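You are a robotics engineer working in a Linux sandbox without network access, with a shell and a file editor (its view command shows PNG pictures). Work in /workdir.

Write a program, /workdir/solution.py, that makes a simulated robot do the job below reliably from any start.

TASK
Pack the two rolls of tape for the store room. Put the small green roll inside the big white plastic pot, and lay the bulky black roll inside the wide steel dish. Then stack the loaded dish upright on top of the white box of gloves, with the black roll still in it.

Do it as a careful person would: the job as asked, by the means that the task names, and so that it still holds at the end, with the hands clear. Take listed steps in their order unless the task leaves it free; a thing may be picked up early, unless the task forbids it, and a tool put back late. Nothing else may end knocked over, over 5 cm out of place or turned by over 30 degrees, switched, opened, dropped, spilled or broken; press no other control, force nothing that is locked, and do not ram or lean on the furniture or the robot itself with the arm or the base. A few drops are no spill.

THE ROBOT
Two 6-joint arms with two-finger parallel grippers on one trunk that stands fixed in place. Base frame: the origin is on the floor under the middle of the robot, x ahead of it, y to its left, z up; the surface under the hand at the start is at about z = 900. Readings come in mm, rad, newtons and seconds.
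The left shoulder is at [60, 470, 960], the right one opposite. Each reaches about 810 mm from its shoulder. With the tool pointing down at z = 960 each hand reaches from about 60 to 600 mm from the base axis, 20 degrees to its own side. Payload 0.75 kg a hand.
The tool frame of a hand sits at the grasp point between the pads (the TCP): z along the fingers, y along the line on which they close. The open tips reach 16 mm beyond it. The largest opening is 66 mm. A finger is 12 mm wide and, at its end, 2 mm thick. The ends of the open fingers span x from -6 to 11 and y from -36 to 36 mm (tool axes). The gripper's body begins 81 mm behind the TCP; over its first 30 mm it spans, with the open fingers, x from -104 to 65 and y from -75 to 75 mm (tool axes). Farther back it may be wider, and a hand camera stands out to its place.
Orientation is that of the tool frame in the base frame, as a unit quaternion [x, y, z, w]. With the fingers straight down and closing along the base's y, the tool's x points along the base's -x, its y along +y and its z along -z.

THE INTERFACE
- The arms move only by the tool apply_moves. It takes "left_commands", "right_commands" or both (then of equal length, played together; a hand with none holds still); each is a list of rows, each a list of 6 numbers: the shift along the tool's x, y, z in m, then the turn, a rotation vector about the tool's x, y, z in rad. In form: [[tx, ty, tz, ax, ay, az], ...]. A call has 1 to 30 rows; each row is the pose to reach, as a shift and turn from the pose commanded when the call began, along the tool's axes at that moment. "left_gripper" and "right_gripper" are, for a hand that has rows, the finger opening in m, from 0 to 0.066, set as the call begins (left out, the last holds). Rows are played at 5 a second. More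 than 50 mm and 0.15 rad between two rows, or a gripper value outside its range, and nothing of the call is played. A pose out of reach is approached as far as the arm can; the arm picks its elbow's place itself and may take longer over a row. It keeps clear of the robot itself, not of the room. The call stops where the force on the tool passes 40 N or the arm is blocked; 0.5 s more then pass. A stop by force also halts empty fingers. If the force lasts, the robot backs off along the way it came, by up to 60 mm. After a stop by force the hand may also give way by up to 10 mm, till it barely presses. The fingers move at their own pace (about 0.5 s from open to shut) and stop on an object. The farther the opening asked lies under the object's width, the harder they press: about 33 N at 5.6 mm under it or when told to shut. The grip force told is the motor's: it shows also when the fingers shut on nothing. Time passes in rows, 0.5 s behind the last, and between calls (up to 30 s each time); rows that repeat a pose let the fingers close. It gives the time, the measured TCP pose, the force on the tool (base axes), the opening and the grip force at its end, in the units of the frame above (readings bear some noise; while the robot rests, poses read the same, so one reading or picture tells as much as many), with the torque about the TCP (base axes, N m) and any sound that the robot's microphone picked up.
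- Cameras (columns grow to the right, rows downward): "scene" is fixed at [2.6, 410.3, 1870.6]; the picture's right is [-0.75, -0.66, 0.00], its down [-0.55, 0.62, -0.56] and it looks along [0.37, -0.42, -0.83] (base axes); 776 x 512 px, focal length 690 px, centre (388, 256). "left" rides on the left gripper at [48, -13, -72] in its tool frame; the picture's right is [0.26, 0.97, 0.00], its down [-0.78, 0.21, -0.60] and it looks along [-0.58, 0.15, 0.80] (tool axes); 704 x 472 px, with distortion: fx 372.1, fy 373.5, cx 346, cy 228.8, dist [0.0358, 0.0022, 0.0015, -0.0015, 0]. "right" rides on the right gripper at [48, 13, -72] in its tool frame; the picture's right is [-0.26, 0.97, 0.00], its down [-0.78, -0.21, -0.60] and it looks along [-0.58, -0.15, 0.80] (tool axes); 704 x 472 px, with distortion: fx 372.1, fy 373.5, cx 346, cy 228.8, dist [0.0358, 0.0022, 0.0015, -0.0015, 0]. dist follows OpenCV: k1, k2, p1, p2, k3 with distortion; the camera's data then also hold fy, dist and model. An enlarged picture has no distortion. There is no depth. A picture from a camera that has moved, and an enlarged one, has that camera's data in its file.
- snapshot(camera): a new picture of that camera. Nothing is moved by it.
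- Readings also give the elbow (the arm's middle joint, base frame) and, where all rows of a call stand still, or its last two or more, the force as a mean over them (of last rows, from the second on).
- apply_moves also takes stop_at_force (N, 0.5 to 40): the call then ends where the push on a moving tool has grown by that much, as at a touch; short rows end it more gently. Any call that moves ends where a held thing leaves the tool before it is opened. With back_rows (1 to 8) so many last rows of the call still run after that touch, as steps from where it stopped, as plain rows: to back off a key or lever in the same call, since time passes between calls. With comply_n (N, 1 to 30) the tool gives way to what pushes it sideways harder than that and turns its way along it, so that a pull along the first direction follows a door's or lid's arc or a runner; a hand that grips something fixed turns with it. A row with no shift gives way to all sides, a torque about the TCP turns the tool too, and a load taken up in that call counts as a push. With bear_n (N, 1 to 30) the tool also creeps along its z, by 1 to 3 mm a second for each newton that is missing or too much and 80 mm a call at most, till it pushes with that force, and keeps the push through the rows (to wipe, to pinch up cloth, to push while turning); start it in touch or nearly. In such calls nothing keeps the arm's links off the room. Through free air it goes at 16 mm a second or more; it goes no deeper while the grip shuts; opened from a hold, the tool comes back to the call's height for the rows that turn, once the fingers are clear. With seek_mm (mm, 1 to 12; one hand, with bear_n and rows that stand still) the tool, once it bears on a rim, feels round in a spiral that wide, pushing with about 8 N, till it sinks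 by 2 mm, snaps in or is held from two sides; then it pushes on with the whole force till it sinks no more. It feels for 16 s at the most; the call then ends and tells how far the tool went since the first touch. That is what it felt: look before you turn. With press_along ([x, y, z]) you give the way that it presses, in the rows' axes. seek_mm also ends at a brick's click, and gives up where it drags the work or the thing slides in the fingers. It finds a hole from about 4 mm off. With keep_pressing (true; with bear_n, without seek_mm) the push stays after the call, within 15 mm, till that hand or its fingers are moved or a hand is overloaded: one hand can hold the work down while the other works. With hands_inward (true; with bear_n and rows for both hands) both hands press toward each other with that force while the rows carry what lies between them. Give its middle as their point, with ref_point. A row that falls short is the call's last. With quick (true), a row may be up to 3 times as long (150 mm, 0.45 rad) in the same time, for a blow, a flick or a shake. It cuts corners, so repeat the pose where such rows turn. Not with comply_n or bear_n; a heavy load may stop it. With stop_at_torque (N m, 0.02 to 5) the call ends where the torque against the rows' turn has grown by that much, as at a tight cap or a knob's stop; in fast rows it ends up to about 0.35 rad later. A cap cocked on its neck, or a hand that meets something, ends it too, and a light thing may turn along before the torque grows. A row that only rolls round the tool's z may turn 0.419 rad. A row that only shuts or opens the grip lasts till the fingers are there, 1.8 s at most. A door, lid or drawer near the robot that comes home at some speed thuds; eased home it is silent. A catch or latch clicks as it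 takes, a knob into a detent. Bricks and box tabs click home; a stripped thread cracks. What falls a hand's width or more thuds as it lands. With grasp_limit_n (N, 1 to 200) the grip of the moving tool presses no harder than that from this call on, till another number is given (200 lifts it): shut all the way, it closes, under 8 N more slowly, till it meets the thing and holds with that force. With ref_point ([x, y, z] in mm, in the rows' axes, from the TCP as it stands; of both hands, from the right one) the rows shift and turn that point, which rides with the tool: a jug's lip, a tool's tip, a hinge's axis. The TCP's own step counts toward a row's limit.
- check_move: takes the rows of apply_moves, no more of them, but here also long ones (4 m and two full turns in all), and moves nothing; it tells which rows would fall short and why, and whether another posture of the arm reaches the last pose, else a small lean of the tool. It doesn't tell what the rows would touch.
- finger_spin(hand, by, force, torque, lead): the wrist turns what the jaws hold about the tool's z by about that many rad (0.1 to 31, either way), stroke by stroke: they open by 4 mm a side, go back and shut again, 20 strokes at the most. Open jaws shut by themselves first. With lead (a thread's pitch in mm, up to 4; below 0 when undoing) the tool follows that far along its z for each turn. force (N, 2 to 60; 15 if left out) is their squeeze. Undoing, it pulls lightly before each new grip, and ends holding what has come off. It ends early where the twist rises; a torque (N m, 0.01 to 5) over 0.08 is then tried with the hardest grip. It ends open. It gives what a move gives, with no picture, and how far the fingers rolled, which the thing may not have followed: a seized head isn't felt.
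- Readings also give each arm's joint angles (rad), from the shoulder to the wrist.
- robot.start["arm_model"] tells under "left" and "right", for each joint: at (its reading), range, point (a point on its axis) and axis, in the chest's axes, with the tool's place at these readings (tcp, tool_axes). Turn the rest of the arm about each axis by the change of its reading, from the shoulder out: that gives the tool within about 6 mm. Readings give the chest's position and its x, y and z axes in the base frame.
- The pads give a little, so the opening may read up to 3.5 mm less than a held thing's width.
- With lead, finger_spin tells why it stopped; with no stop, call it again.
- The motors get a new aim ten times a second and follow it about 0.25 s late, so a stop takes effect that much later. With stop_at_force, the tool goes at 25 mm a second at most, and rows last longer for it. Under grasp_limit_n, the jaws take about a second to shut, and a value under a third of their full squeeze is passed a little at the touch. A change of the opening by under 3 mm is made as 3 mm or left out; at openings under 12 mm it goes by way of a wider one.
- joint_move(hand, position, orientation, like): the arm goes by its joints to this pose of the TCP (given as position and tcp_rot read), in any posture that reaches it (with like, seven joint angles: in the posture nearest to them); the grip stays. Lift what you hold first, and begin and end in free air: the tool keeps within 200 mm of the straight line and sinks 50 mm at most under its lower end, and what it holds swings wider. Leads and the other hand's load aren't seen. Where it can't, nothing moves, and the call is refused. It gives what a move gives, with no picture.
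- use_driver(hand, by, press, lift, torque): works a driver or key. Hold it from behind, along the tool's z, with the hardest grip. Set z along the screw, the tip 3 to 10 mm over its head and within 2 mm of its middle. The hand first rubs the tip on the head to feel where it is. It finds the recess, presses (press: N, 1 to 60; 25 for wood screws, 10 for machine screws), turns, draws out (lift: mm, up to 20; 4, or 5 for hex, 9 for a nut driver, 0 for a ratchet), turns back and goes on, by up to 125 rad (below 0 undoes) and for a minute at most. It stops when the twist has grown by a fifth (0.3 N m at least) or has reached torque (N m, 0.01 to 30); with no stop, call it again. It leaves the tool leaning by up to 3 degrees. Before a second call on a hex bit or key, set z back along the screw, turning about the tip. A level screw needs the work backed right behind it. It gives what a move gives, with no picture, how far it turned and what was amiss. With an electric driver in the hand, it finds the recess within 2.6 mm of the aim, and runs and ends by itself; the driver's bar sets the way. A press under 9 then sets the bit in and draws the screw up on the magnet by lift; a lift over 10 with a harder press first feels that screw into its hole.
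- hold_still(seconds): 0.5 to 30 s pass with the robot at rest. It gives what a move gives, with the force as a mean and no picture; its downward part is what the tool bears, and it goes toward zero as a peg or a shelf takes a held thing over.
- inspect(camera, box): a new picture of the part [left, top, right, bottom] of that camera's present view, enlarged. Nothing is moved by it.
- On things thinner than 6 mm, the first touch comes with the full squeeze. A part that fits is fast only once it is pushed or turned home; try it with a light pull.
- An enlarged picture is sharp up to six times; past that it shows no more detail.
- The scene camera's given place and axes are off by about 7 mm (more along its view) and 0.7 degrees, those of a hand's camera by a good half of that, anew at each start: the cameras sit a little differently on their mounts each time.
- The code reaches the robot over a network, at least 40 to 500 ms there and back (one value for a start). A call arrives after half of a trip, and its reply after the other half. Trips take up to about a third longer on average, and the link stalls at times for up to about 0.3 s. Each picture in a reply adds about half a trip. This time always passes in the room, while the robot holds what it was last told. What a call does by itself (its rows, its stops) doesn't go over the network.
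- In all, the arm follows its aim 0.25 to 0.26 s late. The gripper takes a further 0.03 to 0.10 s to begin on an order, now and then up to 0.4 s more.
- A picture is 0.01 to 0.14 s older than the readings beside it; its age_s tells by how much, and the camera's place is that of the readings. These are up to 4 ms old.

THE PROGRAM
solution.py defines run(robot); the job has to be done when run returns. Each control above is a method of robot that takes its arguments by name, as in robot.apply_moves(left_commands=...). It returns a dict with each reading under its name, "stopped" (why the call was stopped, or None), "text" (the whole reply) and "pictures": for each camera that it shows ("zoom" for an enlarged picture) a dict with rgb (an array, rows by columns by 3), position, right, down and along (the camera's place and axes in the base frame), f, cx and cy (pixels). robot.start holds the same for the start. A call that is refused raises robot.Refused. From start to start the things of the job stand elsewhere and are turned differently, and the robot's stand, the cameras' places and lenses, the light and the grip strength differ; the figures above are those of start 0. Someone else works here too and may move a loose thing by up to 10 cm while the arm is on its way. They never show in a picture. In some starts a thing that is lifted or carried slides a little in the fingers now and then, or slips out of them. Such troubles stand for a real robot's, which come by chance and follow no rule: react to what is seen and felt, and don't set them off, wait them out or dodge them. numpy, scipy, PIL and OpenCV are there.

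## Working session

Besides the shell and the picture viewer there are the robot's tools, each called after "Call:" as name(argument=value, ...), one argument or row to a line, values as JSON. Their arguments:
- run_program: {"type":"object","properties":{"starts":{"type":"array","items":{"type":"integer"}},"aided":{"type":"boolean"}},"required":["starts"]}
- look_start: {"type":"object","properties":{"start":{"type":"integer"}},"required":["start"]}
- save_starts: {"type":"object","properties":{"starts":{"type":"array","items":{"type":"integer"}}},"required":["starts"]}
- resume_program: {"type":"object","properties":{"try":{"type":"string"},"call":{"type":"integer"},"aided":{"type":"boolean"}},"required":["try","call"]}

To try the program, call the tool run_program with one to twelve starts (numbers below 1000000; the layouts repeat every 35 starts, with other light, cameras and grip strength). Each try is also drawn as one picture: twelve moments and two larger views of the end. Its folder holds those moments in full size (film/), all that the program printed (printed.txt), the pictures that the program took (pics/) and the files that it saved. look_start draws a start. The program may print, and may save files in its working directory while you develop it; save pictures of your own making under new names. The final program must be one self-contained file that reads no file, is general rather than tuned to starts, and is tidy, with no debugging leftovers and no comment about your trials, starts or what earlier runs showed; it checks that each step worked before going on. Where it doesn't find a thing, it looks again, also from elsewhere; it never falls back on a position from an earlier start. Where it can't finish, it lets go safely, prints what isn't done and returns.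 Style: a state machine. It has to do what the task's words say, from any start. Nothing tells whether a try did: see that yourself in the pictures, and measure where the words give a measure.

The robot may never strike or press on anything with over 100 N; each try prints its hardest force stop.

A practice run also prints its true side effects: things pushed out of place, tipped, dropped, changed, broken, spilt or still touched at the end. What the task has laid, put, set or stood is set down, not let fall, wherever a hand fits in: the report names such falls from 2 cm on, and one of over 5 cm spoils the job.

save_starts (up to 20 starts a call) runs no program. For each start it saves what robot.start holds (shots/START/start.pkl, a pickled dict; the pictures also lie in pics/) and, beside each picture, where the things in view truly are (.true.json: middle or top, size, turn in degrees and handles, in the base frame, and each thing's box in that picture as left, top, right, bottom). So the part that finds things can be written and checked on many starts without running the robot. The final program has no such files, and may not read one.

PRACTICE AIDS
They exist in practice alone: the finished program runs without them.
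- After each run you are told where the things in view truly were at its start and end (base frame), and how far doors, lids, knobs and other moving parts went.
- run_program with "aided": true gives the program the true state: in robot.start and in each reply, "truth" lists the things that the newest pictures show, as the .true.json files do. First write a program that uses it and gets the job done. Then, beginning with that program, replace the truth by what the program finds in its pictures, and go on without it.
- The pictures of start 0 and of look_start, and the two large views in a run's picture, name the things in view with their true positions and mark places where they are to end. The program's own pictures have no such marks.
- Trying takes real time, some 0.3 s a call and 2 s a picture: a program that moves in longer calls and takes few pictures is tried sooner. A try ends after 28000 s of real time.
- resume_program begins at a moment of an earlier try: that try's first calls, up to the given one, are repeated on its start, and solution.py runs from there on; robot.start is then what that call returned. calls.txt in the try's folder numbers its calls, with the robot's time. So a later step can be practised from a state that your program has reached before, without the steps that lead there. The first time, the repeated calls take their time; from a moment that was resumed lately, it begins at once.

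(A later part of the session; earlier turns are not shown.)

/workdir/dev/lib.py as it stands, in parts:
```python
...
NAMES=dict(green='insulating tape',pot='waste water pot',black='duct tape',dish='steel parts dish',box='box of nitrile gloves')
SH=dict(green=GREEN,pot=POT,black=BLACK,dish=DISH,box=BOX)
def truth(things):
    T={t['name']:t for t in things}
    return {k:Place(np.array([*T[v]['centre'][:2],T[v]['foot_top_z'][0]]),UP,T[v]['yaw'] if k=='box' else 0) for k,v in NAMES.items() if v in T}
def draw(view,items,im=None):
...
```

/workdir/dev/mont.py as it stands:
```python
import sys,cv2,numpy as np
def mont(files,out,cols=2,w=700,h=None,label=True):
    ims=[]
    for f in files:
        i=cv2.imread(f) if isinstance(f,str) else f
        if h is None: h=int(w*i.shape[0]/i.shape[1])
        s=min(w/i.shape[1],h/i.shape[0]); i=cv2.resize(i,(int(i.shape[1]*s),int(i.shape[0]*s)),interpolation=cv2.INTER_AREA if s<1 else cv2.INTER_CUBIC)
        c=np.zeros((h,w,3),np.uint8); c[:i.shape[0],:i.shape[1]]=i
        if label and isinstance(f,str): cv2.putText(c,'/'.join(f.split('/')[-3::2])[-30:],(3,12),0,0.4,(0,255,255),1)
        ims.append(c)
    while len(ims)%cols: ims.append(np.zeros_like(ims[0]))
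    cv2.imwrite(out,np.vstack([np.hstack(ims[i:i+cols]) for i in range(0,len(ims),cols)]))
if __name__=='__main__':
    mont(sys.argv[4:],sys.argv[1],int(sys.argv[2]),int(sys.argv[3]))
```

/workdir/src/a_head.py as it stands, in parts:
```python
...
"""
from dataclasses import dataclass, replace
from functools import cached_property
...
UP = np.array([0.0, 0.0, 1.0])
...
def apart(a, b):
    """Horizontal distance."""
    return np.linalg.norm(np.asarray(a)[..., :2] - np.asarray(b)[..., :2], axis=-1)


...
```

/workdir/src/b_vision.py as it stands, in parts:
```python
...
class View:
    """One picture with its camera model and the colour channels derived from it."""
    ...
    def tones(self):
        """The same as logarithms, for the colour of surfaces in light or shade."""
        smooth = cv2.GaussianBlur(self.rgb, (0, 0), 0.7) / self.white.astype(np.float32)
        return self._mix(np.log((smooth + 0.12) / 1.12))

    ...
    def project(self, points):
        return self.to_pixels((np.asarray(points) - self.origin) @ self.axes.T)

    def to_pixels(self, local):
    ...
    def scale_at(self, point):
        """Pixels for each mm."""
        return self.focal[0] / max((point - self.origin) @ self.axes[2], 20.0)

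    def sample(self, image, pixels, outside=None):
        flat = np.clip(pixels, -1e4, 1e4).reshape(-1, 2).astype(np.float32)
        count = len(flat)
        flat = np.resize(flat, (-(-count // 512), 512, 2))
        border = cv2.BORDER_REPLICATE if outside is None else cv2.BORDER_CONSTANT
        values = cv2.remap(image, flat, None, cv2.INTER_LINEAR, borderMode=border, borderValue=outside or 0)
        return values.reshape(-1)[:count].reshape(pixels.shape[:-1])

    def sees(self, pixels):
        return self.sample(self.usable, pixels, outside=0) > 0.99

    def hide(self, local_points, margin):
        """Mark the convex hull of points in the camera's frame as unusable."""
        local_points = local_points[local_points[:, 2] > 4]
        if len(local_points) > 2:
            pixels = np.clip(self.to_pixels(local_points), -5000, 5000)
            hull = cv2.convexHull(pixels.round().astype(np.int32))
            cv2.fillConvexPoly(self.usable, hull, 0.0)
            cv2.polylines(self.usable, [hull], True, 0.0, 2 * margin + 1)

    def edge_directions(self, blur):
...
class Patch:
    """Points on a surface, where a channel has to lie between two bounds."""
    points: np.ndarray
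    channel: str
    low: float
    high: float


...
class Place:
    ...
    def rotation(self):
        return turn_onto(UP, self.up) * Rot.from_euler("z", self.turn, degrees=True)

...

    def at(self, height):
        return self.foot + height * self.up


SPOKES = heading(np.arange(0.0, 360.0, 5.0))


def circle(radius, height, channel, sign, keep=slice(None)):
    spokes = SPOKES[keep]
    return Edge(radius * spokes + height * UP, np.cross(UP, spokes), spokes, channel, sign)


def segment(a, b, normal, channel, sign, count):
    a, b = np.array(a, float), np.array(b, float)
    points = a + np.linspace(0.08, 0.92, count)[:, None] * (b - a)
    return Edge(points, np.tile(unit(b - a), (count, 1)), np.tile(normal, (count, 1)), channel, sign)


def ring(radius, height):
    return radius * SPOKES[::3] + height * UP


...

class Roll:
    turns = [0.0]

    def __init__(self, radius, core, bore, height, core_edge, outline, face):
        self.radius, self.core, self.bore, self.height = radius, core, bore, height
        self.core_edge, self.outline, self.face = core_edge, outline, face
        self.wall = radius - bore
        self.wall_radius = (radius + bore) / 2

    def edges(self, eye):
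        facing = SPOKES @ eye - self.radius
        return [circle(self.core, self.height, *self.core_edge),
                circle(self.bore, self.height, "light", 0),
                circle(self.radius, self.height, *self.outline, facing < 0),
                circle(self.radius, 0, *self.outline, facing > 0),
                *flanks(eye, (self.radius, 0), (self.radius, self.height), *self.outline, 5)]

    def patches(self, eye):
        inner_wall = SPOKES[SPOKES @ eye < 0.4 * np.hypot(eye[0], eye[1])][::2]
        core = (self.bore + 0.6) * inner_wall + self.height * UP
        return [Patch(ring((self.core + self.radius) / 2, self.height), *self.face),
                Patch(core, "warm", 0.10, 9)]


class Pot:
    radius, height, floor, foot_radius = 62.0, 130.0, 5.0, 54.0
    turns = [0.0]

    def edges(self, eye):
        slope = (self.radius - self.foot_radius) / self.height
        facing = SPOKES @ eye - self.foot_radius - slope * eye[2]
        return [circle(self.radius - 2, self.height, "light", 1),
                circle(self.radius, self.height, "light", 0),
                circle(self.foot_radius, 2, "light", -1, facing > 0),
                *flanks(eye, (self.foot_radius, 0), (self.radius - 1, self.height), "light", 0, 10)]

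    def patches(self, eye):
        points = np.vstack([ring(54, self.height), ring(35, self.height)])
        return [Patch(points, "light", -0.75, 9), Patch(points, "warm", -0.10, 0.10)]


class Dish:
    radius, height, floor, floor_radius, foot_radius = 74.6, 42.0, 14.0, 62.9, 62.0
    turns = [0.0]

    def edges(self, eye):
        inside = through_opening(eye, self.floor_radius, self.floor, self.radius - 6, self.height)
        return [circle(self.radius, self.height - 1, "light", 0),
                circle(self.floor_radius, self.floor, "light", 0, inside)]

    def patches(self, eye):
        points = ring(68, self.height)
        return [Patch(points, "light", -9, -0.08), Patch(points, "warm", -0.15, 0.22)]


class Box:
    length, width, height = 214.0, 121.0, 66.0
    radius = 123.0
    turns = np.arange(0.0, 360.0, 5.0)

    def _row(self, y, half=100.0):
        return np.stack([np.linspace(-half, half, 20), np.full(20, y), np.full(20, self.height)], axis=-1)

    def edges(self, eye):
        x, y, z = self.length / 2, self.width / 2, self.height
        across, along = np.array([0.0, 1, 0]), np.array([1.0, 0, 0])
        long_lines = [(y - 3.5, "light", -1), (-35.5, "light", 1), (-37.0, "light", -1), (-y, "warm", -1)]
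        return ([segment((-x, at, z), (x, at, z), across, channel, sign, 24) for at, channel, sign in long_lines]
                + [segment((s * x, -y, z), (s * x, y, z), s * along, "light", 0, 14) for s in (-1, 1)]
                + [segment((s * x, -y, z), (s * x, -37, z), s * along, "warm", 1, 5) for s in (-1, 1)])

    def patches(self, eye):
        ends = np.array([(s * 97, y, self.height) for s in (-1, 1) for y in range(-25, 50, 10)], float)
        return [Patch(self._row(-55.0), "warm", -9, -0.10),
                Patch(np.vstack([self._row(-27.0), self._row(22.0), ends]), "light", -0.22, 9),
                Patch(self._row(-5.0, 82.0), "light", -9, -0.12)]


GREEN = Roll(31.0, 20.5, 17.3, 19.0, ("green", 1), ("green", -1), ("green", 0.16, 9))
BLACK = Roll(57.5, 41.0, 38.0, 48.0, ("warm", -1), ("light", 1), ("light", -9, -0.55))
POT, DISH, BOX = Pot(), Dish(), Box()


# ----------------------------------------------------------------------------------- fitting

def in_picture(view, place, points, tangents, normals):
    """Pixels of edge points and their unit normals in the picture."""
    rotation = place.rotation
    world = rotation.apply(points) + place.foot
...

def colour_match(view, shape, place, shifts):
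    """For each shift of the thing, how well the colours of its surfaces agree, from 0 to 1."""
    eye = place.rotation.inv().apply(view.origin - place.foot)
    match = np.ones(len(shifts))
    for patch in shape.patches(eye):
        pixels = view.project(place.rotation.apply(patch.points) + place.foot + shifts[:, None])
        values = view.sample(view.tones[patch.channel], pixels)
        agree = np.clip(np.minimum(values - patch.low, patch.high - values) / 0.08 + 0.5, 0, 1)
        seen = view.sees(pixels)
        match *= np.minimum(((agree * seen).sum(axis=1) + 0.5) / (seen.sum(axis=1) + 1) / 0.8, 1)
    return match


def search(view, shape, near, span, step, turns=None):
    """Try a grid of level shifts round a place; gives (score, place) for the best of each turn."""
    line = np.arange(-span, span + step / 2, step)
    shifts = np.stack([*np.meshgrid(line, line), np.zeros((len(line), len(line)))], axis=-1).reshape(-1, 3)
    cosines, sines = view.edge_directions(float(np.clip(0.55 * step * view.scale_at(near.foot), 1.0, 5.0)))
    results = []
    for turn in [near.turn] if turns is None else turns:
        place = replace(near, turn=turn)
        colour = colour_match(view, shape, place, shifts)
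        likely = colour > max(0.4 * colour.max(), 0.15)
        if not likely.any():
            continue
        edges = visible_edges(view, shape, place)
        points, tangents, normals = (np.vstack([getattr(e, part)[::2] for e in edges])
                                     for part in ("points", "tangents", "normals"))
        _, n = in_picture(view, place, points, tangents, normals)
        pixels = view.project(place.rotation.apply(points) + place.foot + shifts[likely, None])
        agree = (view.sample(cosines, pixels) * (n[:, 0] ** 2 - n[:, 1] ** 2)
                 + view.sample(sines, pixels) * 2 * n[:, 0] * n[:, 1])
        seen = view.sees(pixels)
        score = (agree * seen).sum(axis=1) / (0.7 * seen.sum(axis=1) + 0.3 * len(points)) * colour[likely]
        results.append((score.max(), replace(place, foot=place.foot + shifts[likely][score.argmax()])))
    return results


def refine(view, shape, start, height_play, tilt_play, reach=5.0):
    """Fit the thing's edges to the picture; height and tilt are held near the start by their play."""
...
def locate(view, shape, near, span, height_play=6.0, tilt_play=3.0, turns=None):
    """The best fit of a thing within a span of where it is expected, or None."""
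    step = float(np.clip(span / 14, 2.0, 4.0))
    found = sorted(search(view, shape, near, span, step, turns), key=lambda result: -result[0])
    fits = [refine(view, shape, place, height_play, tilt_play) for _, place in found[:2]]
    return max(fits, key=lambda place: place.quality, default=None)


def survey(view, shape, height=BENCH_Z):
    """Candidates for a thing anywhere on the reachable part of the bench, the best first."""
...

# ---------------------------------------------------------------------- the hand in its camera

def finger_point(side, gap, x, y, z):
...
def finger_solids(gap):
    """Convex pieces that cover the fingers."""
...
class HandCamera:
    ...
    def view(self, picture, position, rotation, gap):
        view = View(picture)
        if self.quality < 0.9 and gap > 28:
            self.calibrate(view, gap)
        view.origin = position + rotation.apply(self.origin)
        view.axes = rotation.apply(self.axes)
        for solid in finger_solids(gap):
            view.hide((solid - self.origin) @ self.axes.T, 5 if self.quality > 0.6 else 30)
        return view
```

View /workdir/view/a.png

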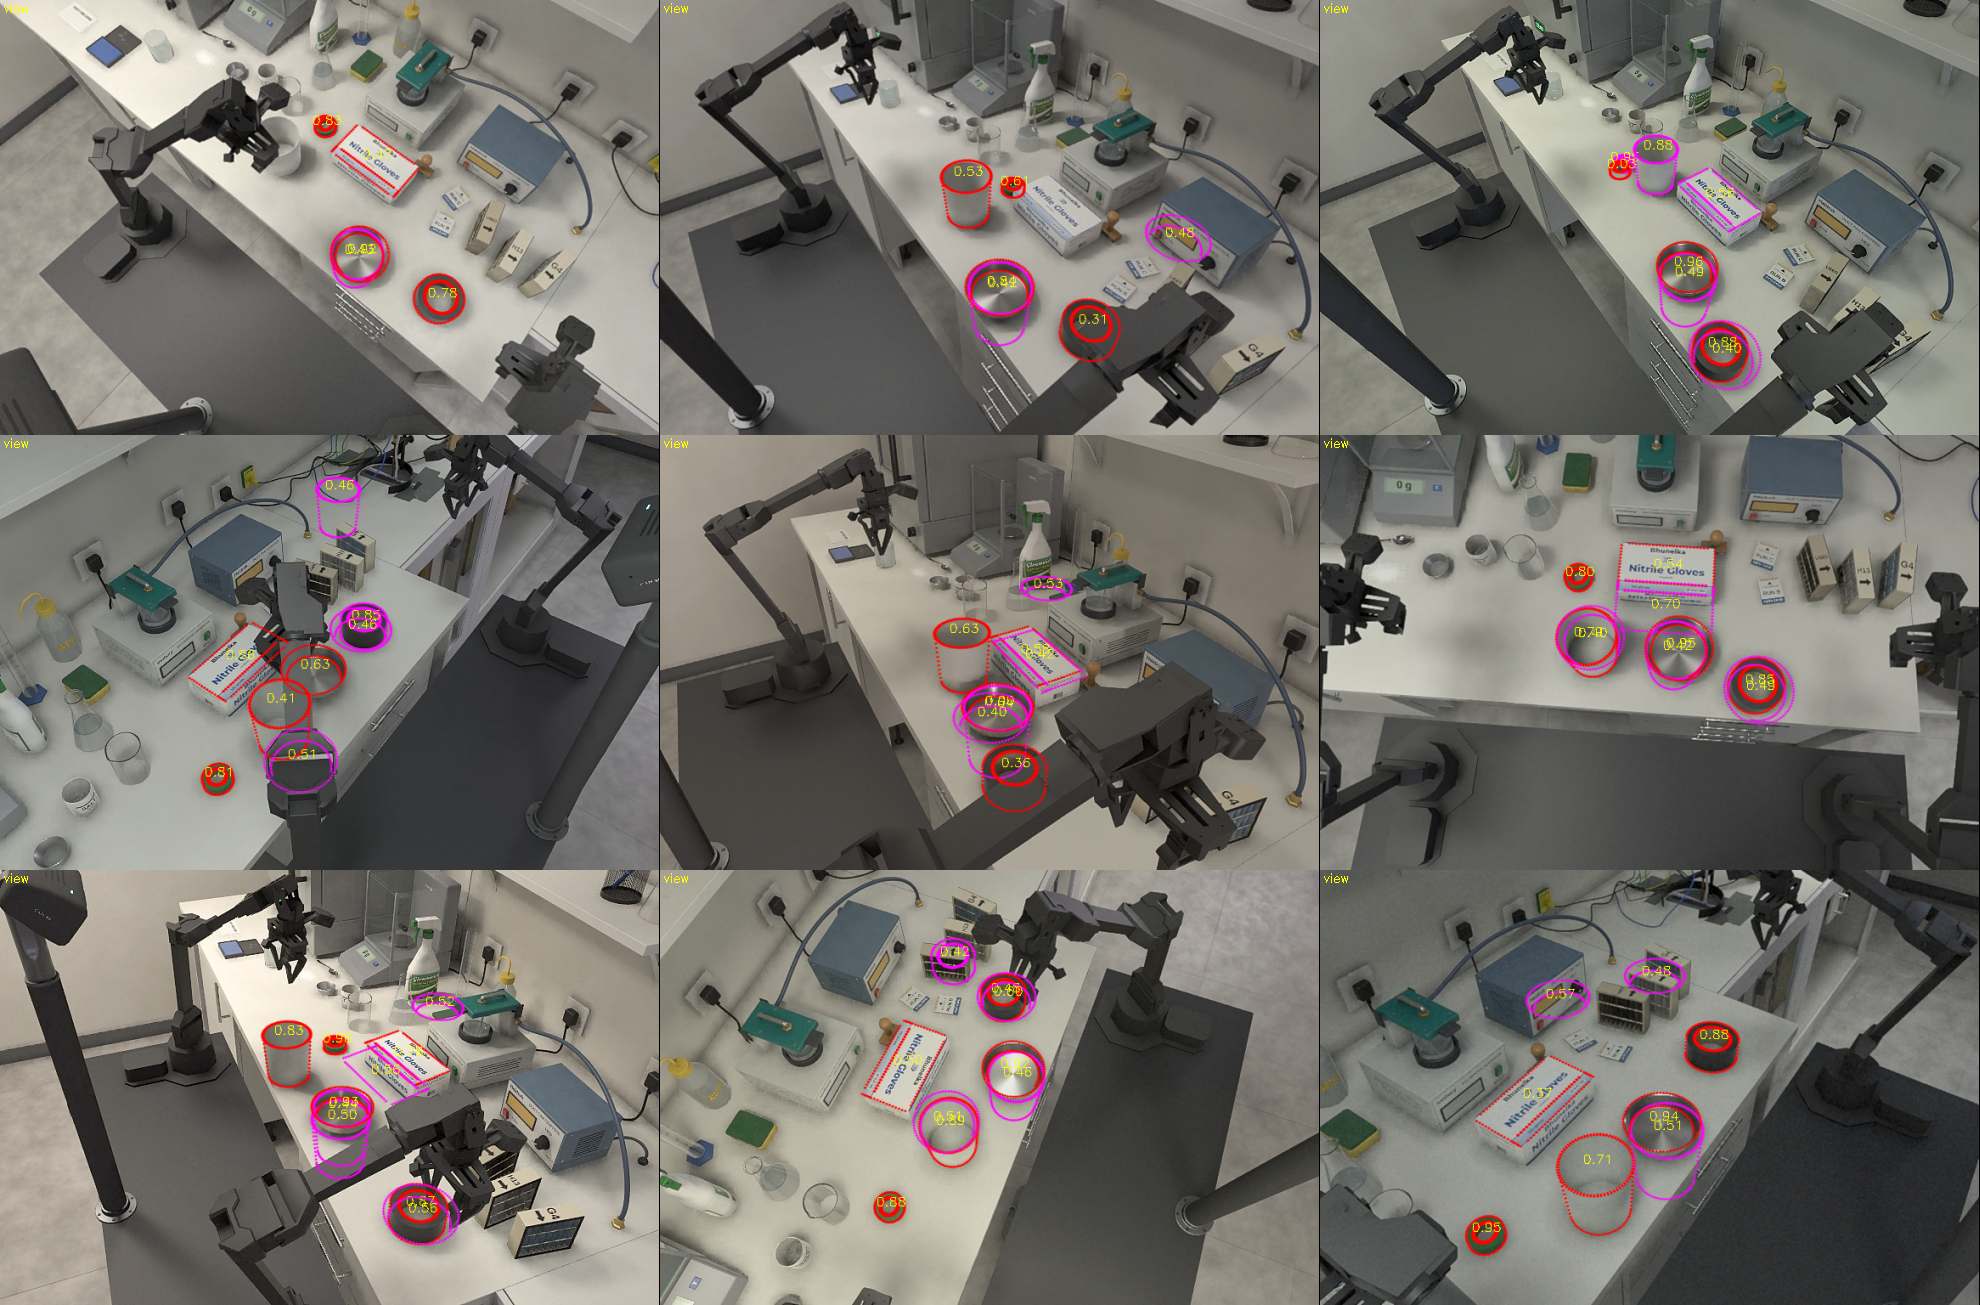

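```bash
cd /workdir; cat > dev/b1.py <<'E'
from lib import *
ims=[]
def rect(v,pl,face='top',s=3):
    if face=='top':
        X,Y=np.meshgrid(np.arange(-125,125,1/s),np.arange(75,-75,-1/s));P=np.stack([X,Y,66+0*X],-1)
    else:
        sg=1 if face=='+' else -1
        X,Z=np.meshgrid(np.arange(-125,125,1/s),np.arange(80,-20,-1/s));P=np.stack([-sg*X,0*X+sg*60.5,Z],-1)
    u=v.project(pl.rotation.apply(P.reshape(-1,3))+pl.foot).reshape(*X.shape,2).astype(np.float32)
    return np.clip(cv2.remap(v.rgb[...,::-1].copy()/v.white[::-1].astype(np.float32)*180,u,None,cv2.INTER_LINEAR),0,255).astype(np.uint8)
for s in (0,7,10):
    log=pickle.load(open(f'runs/006_start{s}/log.pkl','rb'))
    d=pickle.load(open(f'shots/{s}/start.pkl','rb'));sv=View(d['pictures']['scene'])
    for tag,r in log:
        if 'box' in tag and 'zoom' in r.get('pictures',{}):
            T=truth(json.load(open(f'shots/{s}/pics/000_scene.true.json'))['things'])
            v=View(r['pictures']['zoom'],sv.white)
            p=locate(v,BOX,T['box'],36,10,1,T['box'].turn+np.array([0,180]))
            print(s,tag,p.foot,p.turn,p.quality)
            eye=p.rotation.inv().apply(v.origin-p.foot)
            ims.append(np.vstack([rect(v,p,s=2.5),rect(v,p,'+' if eye[1]>0 else '-',2.5)]))
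cv2.imwrite('view/a.png',np.hstack(ims))
E
python dev/b1.py
```

```text
0 box [538.3  68.9 903.4] -89.67454752330988 0.6563488227217945
7 box [538.2  76.2 887.5] -90.19285255855365 0.5719171997157071
10 box [554.9  11.6 897.8] 87.60903722649242 0.5663646055437099
```

View /workdir/view/a.png

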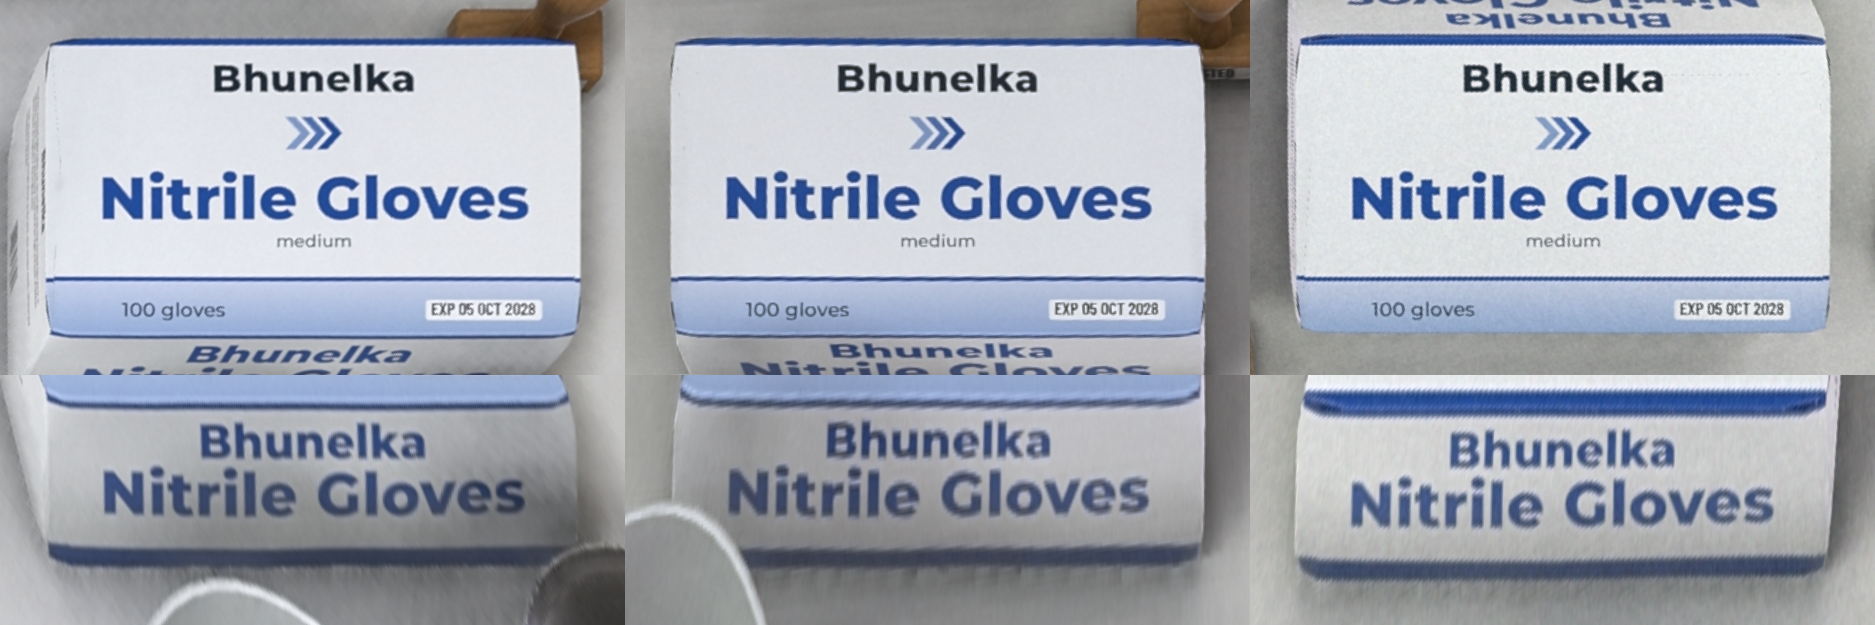

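```bash
cd /workdir; python - <<'E'
import re
s=open('src/b_vision.py').read()
s=s.replace('''    """Points on a surface, where a channel has to lie between two bounds."""
    points: np.ndarray
    channel: str
    low: float
    high: float
''','''    """Points on a surface; at a share of them a channel has to lie between two bounds."""
    points: np.ndarray
    channel: str
    low: float
    high: float
    share: float = 0.8
''')
a=s.index('class Box:');b=s.index('GREEN = Roll(')
s=s[:a]+'''class Box:
    """White, with blue print and a light blue band on its top and a dark strip round its foot."""
    name = "box of gloves"
    length, width, height = 213.0, 120.0, 66.0
    radius = 60.0
    turns = np.arange(0.0, 360.0, 5.0)
    hull = np.array([(x, y, z) for x in (-107, 107) for y in (-61, 61) for z in (0, 66)], float)
    columns = np.array([(x, y, 33, 66) for x in (-81, -27, 27, 81) for y in (-33, 33)], float)

    def _row(self, y, half=100.0, z=height, count=14):
        return np.stack([np.linspace(-half, half, count), np.full(count, y), np.full(count, z)], axis=-1)

    def _sides_facing(self, eye):
        return [y for y in (-self.width / 2, self.width / 2) if eye[1] * np.sign(y) > 0.25 * eye[2]]

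    def edges(self, eye):
        x, y, z = self.length / 2, self.width / 2, self.height
        across, along = np.array([0.0, 1, 0]), np.array([1.0, 0, 0])
        lines = [(y - 2.5, "light", -1), (-35.5, "light", 1), (-y, "warm", -1)]
        return ([segment((-x, at, z), (x, at, z), across, channel, sign, 24) for at, channel, sign in lines]
                + [segment((s * x, -y, z), (s * x, y, z), s * along, "light", 0, 14) for s in (-1, 1)]
                + [segment((s * x, -y, z), (s * x, -37, z), s * along, "warm", 1, 5) for s in (-1, 1)]
                + [segment((-x, at, 7), (x, at, 7), UP, "light", 1, 16) for at in self._sides_facing(eye)])

    def patches(self, eye):
        blank = np.vstack([self._row(-28.0), self._row(33.0), self._row(10.0, count=10)])
        return [Patch(np.vstack([self._row(-44.0, count=6), self._row(-55.0, count=7)]), "warm", -9, -0.07),
                Patch(self._row(-5.0, 82.0, count=19), "warm", -9, -0.15, 0.45),
                Patch(blank, "warm", -0.17, 0.08), Patch(blank, "light", -0.35, 9),
                Patch(self._row(44.0, 37.0), "light", -9, -0.08, 0.4)]


'''+s[b:]
a=s.index('def colour_match');b=s.index('def search(')
s=s[:a]+'''def colour_match(view, shape, place, shifts):
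    """For each shift of the thing, how well the colours of its surfaces agree, from 0 to 1."""
    rotation = place.rotation
    match = np.ones(len(shifts))
    for patch in shape.patches(rotation.inv().apply(view.origin - place.foot)):
        likely = match > 0.1
        if not likely.any():
            break
        pixels = view.project(rotation.apply(patch.points) + place.foot + shifts[likely, None])
        values = view.sample(view.tones[patch.channel], pixels)
        agree = np.clip(np.minimum(values - patch.low, patch.high - values) / 0.08 + 0.5, 0, 1)
        seen = view.sees(pixels)
        match[likely] *= np.minimum(((agree * seen).sum(axis=1) / patch.share + 0.6) / (seen.sum(axis=1) + 1), 1)
    return match


'''+s[b:]
open('src/b_vision.py','w').write(s)
E
cat > dev/t4.py <<'E'
from lib import *
for s in [int(a) for a in sys.argv[1:]]:
    d=pickle.load(open(f'shots/{s}/start.pkl','rb'));T=truth(json.load(open(f'shots/{s}/pics/000_scene.true.json'))['things'])
    v=View(d['pictures']['scene']);t=time.process_time();sh=BOX;k='box'
    c=[refine(v,sh,p,3,0.5) for p in survey(v,sh)]
    ok=[apart(p.foot,T[k].foot)<42 and abs((p.turn-T[k].turn+180)%360-180)<8 for p in c]
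    print(s,' '.join(('*' if o else '')+'%.2f(c%.2f)'%(p.quality,colour_match(v,sh,p,np.zeros((1,3)))[0]) for p,o in zip(c,ok)),'(%.1fs)'%(time.process_time()-t),(c[0].foot-T[k].foot),flush=True)
    cv2.imwrite(f'view/s{s}.png',draw(v,[(sh,p,(0,0,255) if o else (255,0,255)) for p,o in zip(c,ok) if o or p.quality>.3]))
E
export OMP_NUM_THREADS=1; python dev/t4.py $(seq 0 2 34) > view/t1a.txt & python dev/t4.py $(seq 1 2 33) > view/t1b.txt; wait; cat view/t1[ab].txt | sort -n
```

```text
0 *0.88(c1.00) 0.25(c0.73) 0.14(c0.57) (3.8s) [-0.  -2.7  0.5]
1 *0.94(c1.00) 0.29(c0.81) 0.13(c0.40) (2.6s) [ 6.3  1.5 -1.1]
2 *1.00(c1.00) 0.22(c0.56) 0.20(c0.61) (2.5s) [-8.  -2.5 -0.4]
3 *0.98(c1.00) 0.02(c0.05) 0.11(c0.37) (2.4s) [ 9.5 19.1  0. ]
4 *0.97(c1.00) *0.68(c1.00) 0.31(c0.72) (2.6s) [ 1.4 -2.8 -1.5]
5 *0.94(c1.00) 0.19(c0.53) *0.48(c0.76) (3.1s) [ 2.   9.4 -0.1]
6 *0.88(c1.00) 0.22(c0.53) *0.30(c0.93) (2.8s) [0.5 7.3 0.2]
7 *0.90(c1.00) 0.28(c0.77) 0.09(c0.32) (2.6s) [-6.3  6.1 -2.2]
8 *0.97(c1.00) 0.27(c0.70) 0.16(c0.43) (2.5s) [ 14.7 -12.6   0.4]
9 *0.97(c1.00) 0.25(c0.75) 0.73(c1.00) (3.0s) [-0.1  9.8  0.8]
10 *0.97(c1.00) 0.22(c0.61) 0.31(c0.46) (2.7s) [20.2 -4.8 -0.1]
11 *0.94(c1.00) 0.26(c0.54) 0.08(c0.36) (3.1s) [-15.3  -0.4  -2.5]
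12 *0.97(c1.00) 0.38(c0.99) 0.29(c0.70) (2.9s) [-6.  -6.1 -1.4]
13 *0.98(c1.00) 0.30(c0.78) *0.64(c0.95) (2.7s) [ 0.9  4.  -0.6]
14 *0.93(c1.00) 0.24(c0.78) 0.11(c0.40) (3.0s) [ 0.1  5.9 -0.6]
15 *0.82(c1.00) 0.54(c0.82) 0.25(c0.66) (3.9s) [ 4.2  8.2 -1.6]
16 *0.92(c1.00) 0.26(c0.66) 0.26(c0.45) (3.2s) [-1.3 -2.4 -1.4]
17 *0.96(c1.00) 0.14(c0.44) 0.10(c0.28) (2.2s) [ 5.4  2.1 -1.5]
18 *0.27(c0.33) 0.14(c0.27) 0.15(c0.39) (2.9s) [-8.5 -4.3 -2.3]
19 *0.94(c1.00) *0.69(c1.00) 0.19(c0.44) (3.0s) [-2.8 -6.3 -0.9]
20 *1.00(c1.00) *0.75(c1.00) 0.21(c0.62) (3.5s) [-2.4 -8.5  0.9]
21 *0.94(c1.00) *0.44(c1.00) 0.14(c0.42) (2.9s) [26.6 21.2  0.8]
22 *0.96(c1.00) 0.30(c0.69) 0.13(c0.33) (3.0s) [ 6.5  1.3 -0.1]
23 *0.93(c1.00) *0.67(c0.99) 0.11(c0.23) (3.0s) [ 2.7  2.9 -0.3]
24 *1.00(c1.00) 0.27(c0.61) 0.36(c0.60) (3.1s) [ 0.4 -5.3 -0.3]
25 *0.94(c1.00) 0.31(c0.80) *0.57(c0.94) (2.7s) [ 1.9  1.  -0.1]
26 *0.88(c1.00) 0.40(c0.76) 0.25(c0.73) (3.1s) [19.8 -4.9 -0. ]
27 *0.94(c1.00) 0.23(c0.54) 0.17(c0.53) (3.3s) [ -3.7 -20.   -0.3]
28 *0.99(c1.00) 0.30(c0.83) 0.48(c0.74) (2.5s) [-6.2 -2.2 -0.3]
29 *0.99(c1.00) 0.29(c0.71) 0.03(c0.05) (3.3s) [ 5.7 11.1  0.1]
30 *0.46(c0.86) 0.20(c0.57) 0.17(c0.77) (3.1s) [-28.    4.8  -0.8]
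31 *0.90(c1.00) 0.34(c0.92) 0.20(c0.63) (3.5s) [-11.7  -6.9  -0.9]
32 *0.92(c1.00) 0.27(c0.68) *0.43(c0.74) (2.3s) [ 5.9 15.5  0. ]
33 *0.83(c1.00) 0.07(c0.11) *0.32(c0.96) (3.9s) [-3.1 12.  -0.8]
34 *0.86(c1.00) 0.79(c1.00) 0.31(c0.65) (3.4s) [ -9.8 -20.6  -2.1]
```

```bash
cd /workdir; python - <<'E'
import cv2,numpy as np,sys
sys.path.insert(0,'dev')
from lib import *
ims=[]
for s in (18,34,9,15):
    d=pickle.load(open(f'shots/{s}/start.pkl','rb'));T=truth(json.load(open(f'shots/{s}/pics/000_scene.true.json'))['things'])
    v=View(d['pictures']['scene']);u=v.project(T['box'].at(40)).astype(int)
    c=[refine(v,BOX,p,3,0.5) for p in survey(v,BOX)]
    print(s,[(p.foot,round(p.turn)) for p in c],T['box'].foot,T['box'].turn)
    im=cv2.imread(f'view/s{s}.png')[u[1]-80:u[1]+80,u[0]-100:u[0]+100]
    ims.append(cv2.resize(im,None,fx=2.4,fy=2.4,interpolation=cv2.INTER_CUBIC))
    for pa in BOX.patches(None):
        print('   ',pa.channel,np.round(v.sample(v.tones[pa.channel],v.project(c[0].rotation.apply(pa.points)+c[0].foot))*100)[:19]) if s==18 else 0
cv2.imwrite('view/a.png',np.hstack(ims))
E
```

```text
18 [(array([581.5,  15.7, 897.7]), 270), (array([519.9,  15.6, 899.5]), 89), (array([601.7,   1.3, 900.2]), 251)] [590.  20. 900.] -90.0
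    warm [-15. -18. -19. -19. -12. -18. -19. -25. -25. -26. -26. -19. -22.]
    warm [-19. -41. -22. -26. -18. -20. -23. -21. -15. -10. -12. -15. -25. -21. -24. -18. -28. -20. -17.]
    warm [-4. -4. -4. -3. -4. -4. -3. -4. -4. -4. -3. -4. -3. -4. -3. -4. -4. -4. -4.]
    light [38. 39. 38. 38. 38. 37. 37. 36. 37. 37. 37. 36. 36. 36. 36. 36. 35. 36. 36.]
    light [-10.  -9.  -3.  -1.  13.  12.   8.  10.  -4.   7.  -3.  -7.  16.   2.]
34 [(array([530.2,  99.4, 897.9]), 270), (array([529.4,  77.4, 899.2]), 270), (array([470.3,  99. , 899.1]), 89)] [540. 120. 900.] -90.0
9 [(array([589.9,  29.8, 900.8]), 270), (array([531.6,  28.4, 899.8]), 89), (array([590.9,  66.7, 899.7]), 270)] [590.  20. 900.] -90.0
15 [(array([544.2,  28.2, 898.4]), 270), (array([543.3,  66.6, 899.5]), 270), (array([487.9,  33.6, 900.1]), 84)] [540.  20. 900.] -90.0
```

View /workdir/view/a.png

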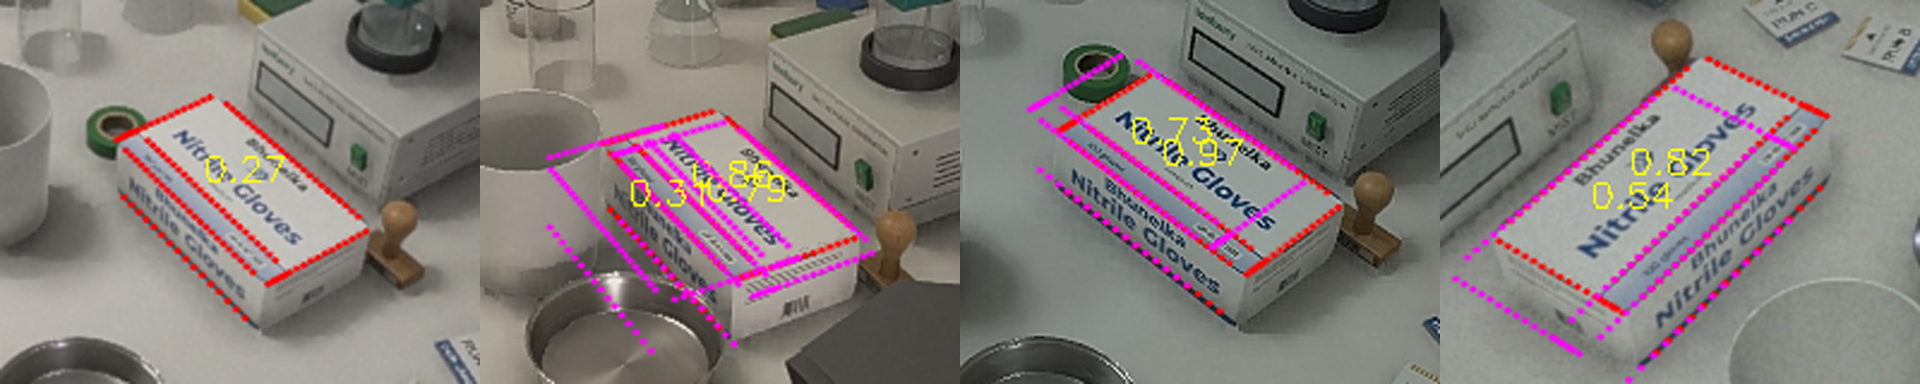

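```bash
cd /workdir; python - <<'E'
s=open('src/b_vision.py').read()
s=s.replace('''        return [Patch(np.vstack([self._row(-44.0, count=6), self._row(-55.0, count=7)]), "warm", -9, -0.07),
                Patch(self._row(-5.0, 82.0, count=19), "warm", -9, -0.15, 0.45),
                Patch(blank, "warm", -0.17, 0.08), Patch(blank, "light", -0.35, 9),
                Patch(self._row(44.0, 37.0), "light", -9, -0.08, 0.4)]
''','''        margins = np.vstack([self._row(y, half, count=2) for y in (-9, -1) for half in (92, 99)])
        return [Patch(np.vstack([self._row(-44.0, count=6), self._row(-55.0, count=7)]), "warm", -9, -0.07),
                Patch(self._row(-5.0, 82.0, count=19), "warm", -9, -0.15, 0.45),
                Patch(blank, "warm", -0.17, 0.08), Patch(blank, "light", -0.35, 9),
                Patch(margins, "warm", -0.17, 0.08, 0.9)]
''')
s=s.replace('''                + [segment((-x, at, 7), (x, at, 7), UP, "light", 1, 16) for at in self._sides_facing(eye)])''',
'''                + [segment((s * 85, -13, z), (s * 85, 0, z), s * along, "warm", 1, 5) for s in (-1, 1)]
                + [segment((-x, at, 7), (x, at, 7), UP, "light", 1, 16) for at in self._sides_facing(eye)])''')
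s=s.replace('''    def _row(self, y, half=100.0, z=height, count=14):
        return np.stack([np.linspace(-half, half, count), np.full(count, y), np.full(count, z)], axis=-1)''',
'''    def _row(self, y, half=100.0, count=14):
        return np.array([(x, y, self.height) for x in np.linspace(-half, half, count)])''')
a=s.index('class Roll:');b=s.index('    def edges(self, eye):\n        facing = SPOKES @ eye - self.radius')
s=s[:a]+'''class Round:
    """A thing that looks the same however it is turned about its axis."""
    turns = [0.0]

    @cached_property
    def hull(self):
        return np.vstack([ring(self.foot_radius, 0), ring(self.radius, self.height)])

    @cached_property
    def columns(self):
        """Upright cylinders that cover the thing, as x, y, radius and height."""
        return np.array([[0, 0, self.radius, self.height]], float)


class Roll(Round):
    def __init__(self, name, radius, core, bore, height, core_edge, outline, face):
        self.name, self.radius, self.core, self.bore, self.height = name, radius, core, bore, height
        self.core_edge, self.outline, self.face = core_edge, outline, face
        self.foot_radius = radius

'''+s[b:]
s=s.replace('''class Pot:
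    radius, height, floor, foot_radius = 62.0, 130.0, 5.0, 54.0
    turns = [0.0]
''','''class RollFace(Roll):
    """A roll of which only the upper face shows, as in the dish or in the hand."""

    def edges(self, eye):
        return super().edges(eye)[:2]


class Pot(Round):
    name = "pot"
    radius, height, floor, foot_radius = 62.0, 130.0, 4.0, 54.0
''')
s=s.replace('''class Dish:
    radius, height, floor, floor_radius, foot_radius = 74.6, 42.0, 14.0, 62.9, 62.0
    turns = [0.0]
''','''class Dish(Round):
    name = "dish"
    radius, height, floor, floor_radius, foot_radius = 74.6, 42.0, 14.0, 62.9, 62.0
''')
s=s.replace('''GREEN = Roll(31.0, 20.5, 17.3, 19.0, ("green", 1), ("green", -1), ("green", 0.16, 9))
BLACK = Roll(57.5, 41.0, 38.0, 48.0, ("warm", -1), ("light", 1), ("light", -9, -0.55))
''','''GREEN = Roll("green roll", 31.0, 20.5, 17.3, 19.0, ("green", 1), ("green", -1), ("green", 0.16, 9))
BLACK_LOOKS = ("black roll", 57.5, 41.0, 38.0, 48.0, ("warm", -1), ("light", 1), ("light", -9, -0.55))
BLACK, BLACK_FACE = Roll(*BLACK_LOOKS), RollFace(*BLACK_LOOKS)
''')
s=s.replace('''    def hide(self, local_points, margin):
        """Mark the convex hull of points in the camera's frame as unusable."""
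        local_points = local_points[local_points[:, 2] > 4]
        if len(local_points) > 2:
            pixels = np.clip(self.to_pixels(local_points), -5000, 5000)
            hull = cv2.convexHull(pixels.round().astype(np.int32))
            cv2.fillConvexPoly(self.usable, hull, 0.0)
            cv2.polylines(self.usable, [hull], True, 0.0, 2 * margin + 1)
''','''    def without(self, solids, margin):
        """The view with the outlines of convex solids, widened by a margin in mm, marked as unusable."""
        view = copy(self)
        view.usable, view._tensors = self.usable.copy(), {}
        for solid in solids:
            local = (solid - self.origin) @ self.axes.T
            local = local[local[:, 2] > 4]
            if len(local) > 2:
                hull = cv2.convexHull(np.clip(self.to_pixels(local), -5000, 5000).round().astype(np.int32))
                width = margin * self.focal[0] / max(local[:, 2].max(), 60.0)
                cv2.fillConvexPoly(view.usable, hull, 0.0)
                cv2.polylines(view.usable, [hull], True, 0.0, 2 * int(width) + 1)
        return view
''')
s=s.replace('''        for solid in finger_solids(gap):
            view.hide((solid - self.origin) @ self.axes.T, 5 if self.quality > 0.6 else 30)
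        return view''','''        fingers = [position + rotation.apply(solid) for solid in finger_solids(gap)]
        return view.without(fingers, 1.0 if self.quality > 0.6 else 5.0)''')
s=s.replace('''    def at(self, height):
        return self.foot + height * self.up
''','''    def at(self, height):
        return self.foot + height * self.up

    def to_base(self, points):
        return self.rotation.apply(points) + self.foot

    def moved(self, shift):
        return replace(self, foot=self.foot + shift)
''')
s=s.replace('''# ---------------------------------------------------------------------- the hand in its camera
''','''def clutter(view, height):
    """Columns where the picture leaves room for something to stand, since no bare bench shows through."""
    light = cv2.GaussianBlur(view.tones["light"], (0, 0), 0.8)
    slope = np.hypot(cv2.Sobel(light, cv2.CV_32F, 1, 0), cv2.Sobel(light, cv2.CV_32F, 0, 1)) / 8
    tinted = np.maximum(np.abs(view.tones["green"]), np.abs(view.tones["warm"])) > 0.12
    busy = (((slope > 0.022) | tinted | (light < -0.6)) & (view.usable > 0)).astype(np.uint8)
    size = int(60 * view.scale_at(np.array([500.0, 0.0, height]))) | 1
    busy = cv2.morphologyEx(busy, cv2.MORPH_CLOSE, cv2.getStructuringElement(cv2.MORPH_ELLIPSE, (size, size)))
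    busy = busy * view.usable
    cells = np.stack(np.meshgrid(np.arange(150, 850, 14.0), np.arange(-700, 700, 14.0), np.arange(10, 161, 10.0) + height,
                                 indexing="ij"), axis=-1)
    covered = view.sample(busy, view.project(cells), outside=0) > 0.5
    tops = 10.0 * np.logical_and.accumulate(covered, axis=2).sum(axis=2)
    bare = (tops == 0) & view.sees(view.project(cells[:, :, 0]))
    keep = (tops >= 40) & (np.cumsum(bare, axis=0) > 3)
    return np.column_stack([cells[keep][:, 0, :2], np.full(keep.sum(), 10.0), tops[keep] + height])


# ---------------------------------------------------------------------- the hand in its camera
''')
open('src/b_vision.py','w').write(s)
s=open('src/a_head.py').read()
s=s.replace('from dataclasses','from copy import copy\nfrom dataclasses')
open('src/a_head.py','w').write(s)
E
cat > dev/t5.py <<'E'
from lib import *
ims=[]
for s in [int(a) for a in sys.argv[1:]]:
    d=pickle.load(open(f'shots/{s}/start.pkl','rb'));things=json.load(open(f'shots/{s}/pics/000_scene.true.json'))['things'];T=truth(things)
    v=View(d['pictures']['scene'])
    P={k:locate(v,SH[k],T[k],40,3,.5) for k in T}
    off=P['box'].foot-T['box'].foot
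    w=v.without([SH[k].hull+P[k].foot if k!='box' else P[k].to_base(BOX.hull) for k in P if P[k] is not None],6)
    C=clutter(w,900.)
    im=np.zeros((420,760,3),np.uint8)
    px=lambda x,y:(int(380-y*.55),int(420-(x-130)*.55))
    for x,y,r,t in C: cv2.circle(im,px(x-off[0],y-off[1]),4,(int((t-900)*1.5),)*3,-1)
    for t in things:
        h=t['foot_top_z'][1]-900
        mine=t['name'] in NAMES.values()
        if (h>45 or mine) and t['foot_top_z'][0]<910:
            c=t['centre'];sz=t['size']
            b=cv2.boxPoints(((c[0],c[1]),(sz[0],sz[1]),t['yaw']))
            cv2.polylines(im,[np.array([px(*q) for q in b])],True,(0,255,0) if mine else (0,0,255),1)
            cv2.putText(im,'%d'%h,px(c[0],c[1]),0,.35,(0,255,255),1)
    cv2.putText(im,str(s),(5,15),0,.5,(255,255,255),1);ims.append(im)
mont(ims,'view/a.png',3,660)
E
export OMP_NUM_THREADS=1; python dev/t5.py 0 1 2 5 9 11 15 18 21 & python dev/t4.py 18 34 9 15 20 30; wait
```

```text
18 *0.84(c1.00) 0.36(c0.75) 0.17(c0.51) (3.1s) [-8.4 -4.1 -2.4]
34 *0.85(c1.00) 0.44(c0.66) 0.23(c0.62) (3.5s) [ -9.9 -20.   -1.9]
9 *0.98(c1.00) 0.41(c0.93) 0.38(c0.56) (3.1s) [-0.3  9.8  1. ]
15 *0.83(c1.00) 0.40(c0.68) 0.15(c0.42) (3.9s) [ 4.3  8.  -1.7]
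20 *0.99(c1.00) *0.38(c0.56) 0.23(c0.79) (3.5s) [-2.4 -8.5  1. ]
30 *0.46(c0.86) 0.21(c0.59) 0.18(c0.64) (3.0s) [-28.    4.9  -0.9]Traceback (most recent call last):
  File "/workdir/dev/t5.py", line 14, in <module>
    h=t['foot_top_z'][1]-900
      ~^^^^^^^^^^^^^^
KeyError: 'foot_top_z'
```

View /workdir/view/a.png

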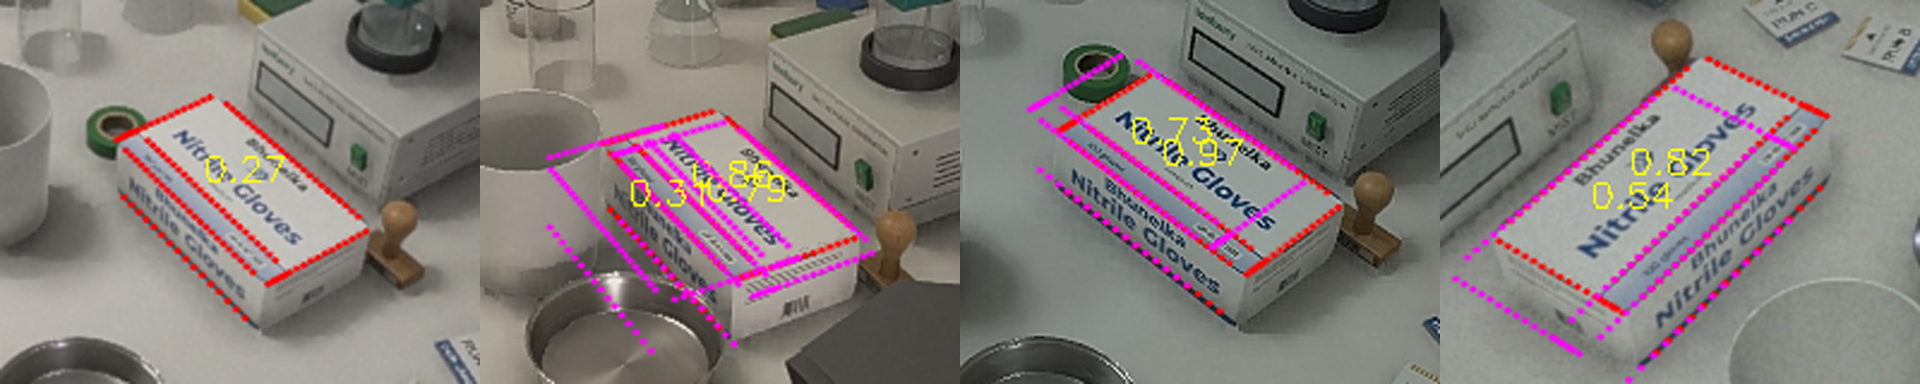

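```bash
cd /workdir; sed -i "s/^        h=t\['foot_top_z'\]\[1\]-900/        if 'foot_top_z' not in t: continue\n        h=t['foot_top_z'][1]-900/" dev/t5.py; python - <<'E'
import json
for t in json.load(open('/workdir/shots/0/pics/000_scene.true.json'))['things']: print({k:v for k,v in t.items() if k not in('box','handles')})
E
python dev/t5.py 0 1 2 5 9 11 15 18 21
```

```text
{'name': 'insulating tape', 'centre': [630.0, 272.0, 909.0], 'size': [62.0, 62.0, 19.0], 'yaw': -135.0, 'tilt': 0, 'foot_top_z': [900.0, 919.0]}
{'name': 'waste water pot', 'centre': [354.0, 149.0, 965.0], 'size': [124.0, 121.0, 130.0], 'yaw': 116.0, 'tilt': 0, 'foot_top_z': [900.0, 1030.0]}
{'name': 'duct tape', 'centre': [311.0, -222.0, 924.0], 'size': [115.0, 115.0, 48.0], 'yaw': -86.0, 'tilt': 0, 'foot_top_z': [900.0, 948.0]}
{'name': 'parts dish', 'top': [390.0, -30.0, 914.0], 'size': [94.0, 94.0], 'yaw': -90.0}
{'name': 'steel parts dish', 'centre': [390.0, -30.0, 921.0], 'size': [150.0, 146.0, 42.0], 'yaw': -90.0, 'tilt': 0, 'foot_top_z': [900.0, 942.0]}
{'name': 'box of nitrile gloves', 'centre': [540.0, 70.0, 933.0], 'size': [215.0, 122.0, 66.0], 'yaw': -90.0, 'tilt': 0, 'foot_top_z': [900.0, 966.0]}
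{'name': 'coarse filter', 'centre': [565.0, -455.0, 950.0], 'size': [36.0, 120.0, 100.0], 'yaw': -99.0, 'tilt': 0, 'foot_top_z': [900.0, 1000.0]}
{'name': 'beaker', 'centre': [550.0, 400.0, 947.0], 'size': [75.0, 71.0, 95.0], 'yaw': -90.0, 'tilt': 0, 'foot_top_z': [900.0, 995.0]}
{'name': 'absolute filter', 'centre': [545.0, -360.0, 950.0], 'size': [36.0, 120.0, 100.0], 'yaw': -86.0, 'tilt': 0, 'foot_top_z': [900.0, 1000.0]}
{'name': 'salt pot', 'centre': [570.0, 510.0, 930.0], 'size': [58.0, 57.0, 60.0], 'yaw': -90.0, 'tilt': 0, 'foot_top_z': [900.0, 960.0]}
{'name': 'weighing dish', 'centre': [530.0, 615.0, 912.0], 'size': [62.0, 60.0, 23.0], 'yaw': -90.0, 'tilt': 0, 'foot_top_z': [900.0, 923.0]}
{'name': 'clogged filter', 'centre': [570.0, -270.0, 950.0], 'size': [36.0, 120.0, 100.0], 'yaw': -77.0, 'tilt': 0, 'foot_top_z': [900.0, 1000.0]}
{'name': 'flask of salt water', 'centre': [690.0, 390.0, 972.0], 'size': [84.0, 84.0, 145.0], 'yaw': -90.0, 'tilt': 0, 'foot_top_z': [900.0, 1045.0]}
{'name': 'memory card', 'centre': [530.0, -180.0, 902.0], 'size': [54.0, 64.0, 5.0], 'yaw': -78.0, 'tilt': 0, 'foot_top_z': [900.0, 905.0]}
```

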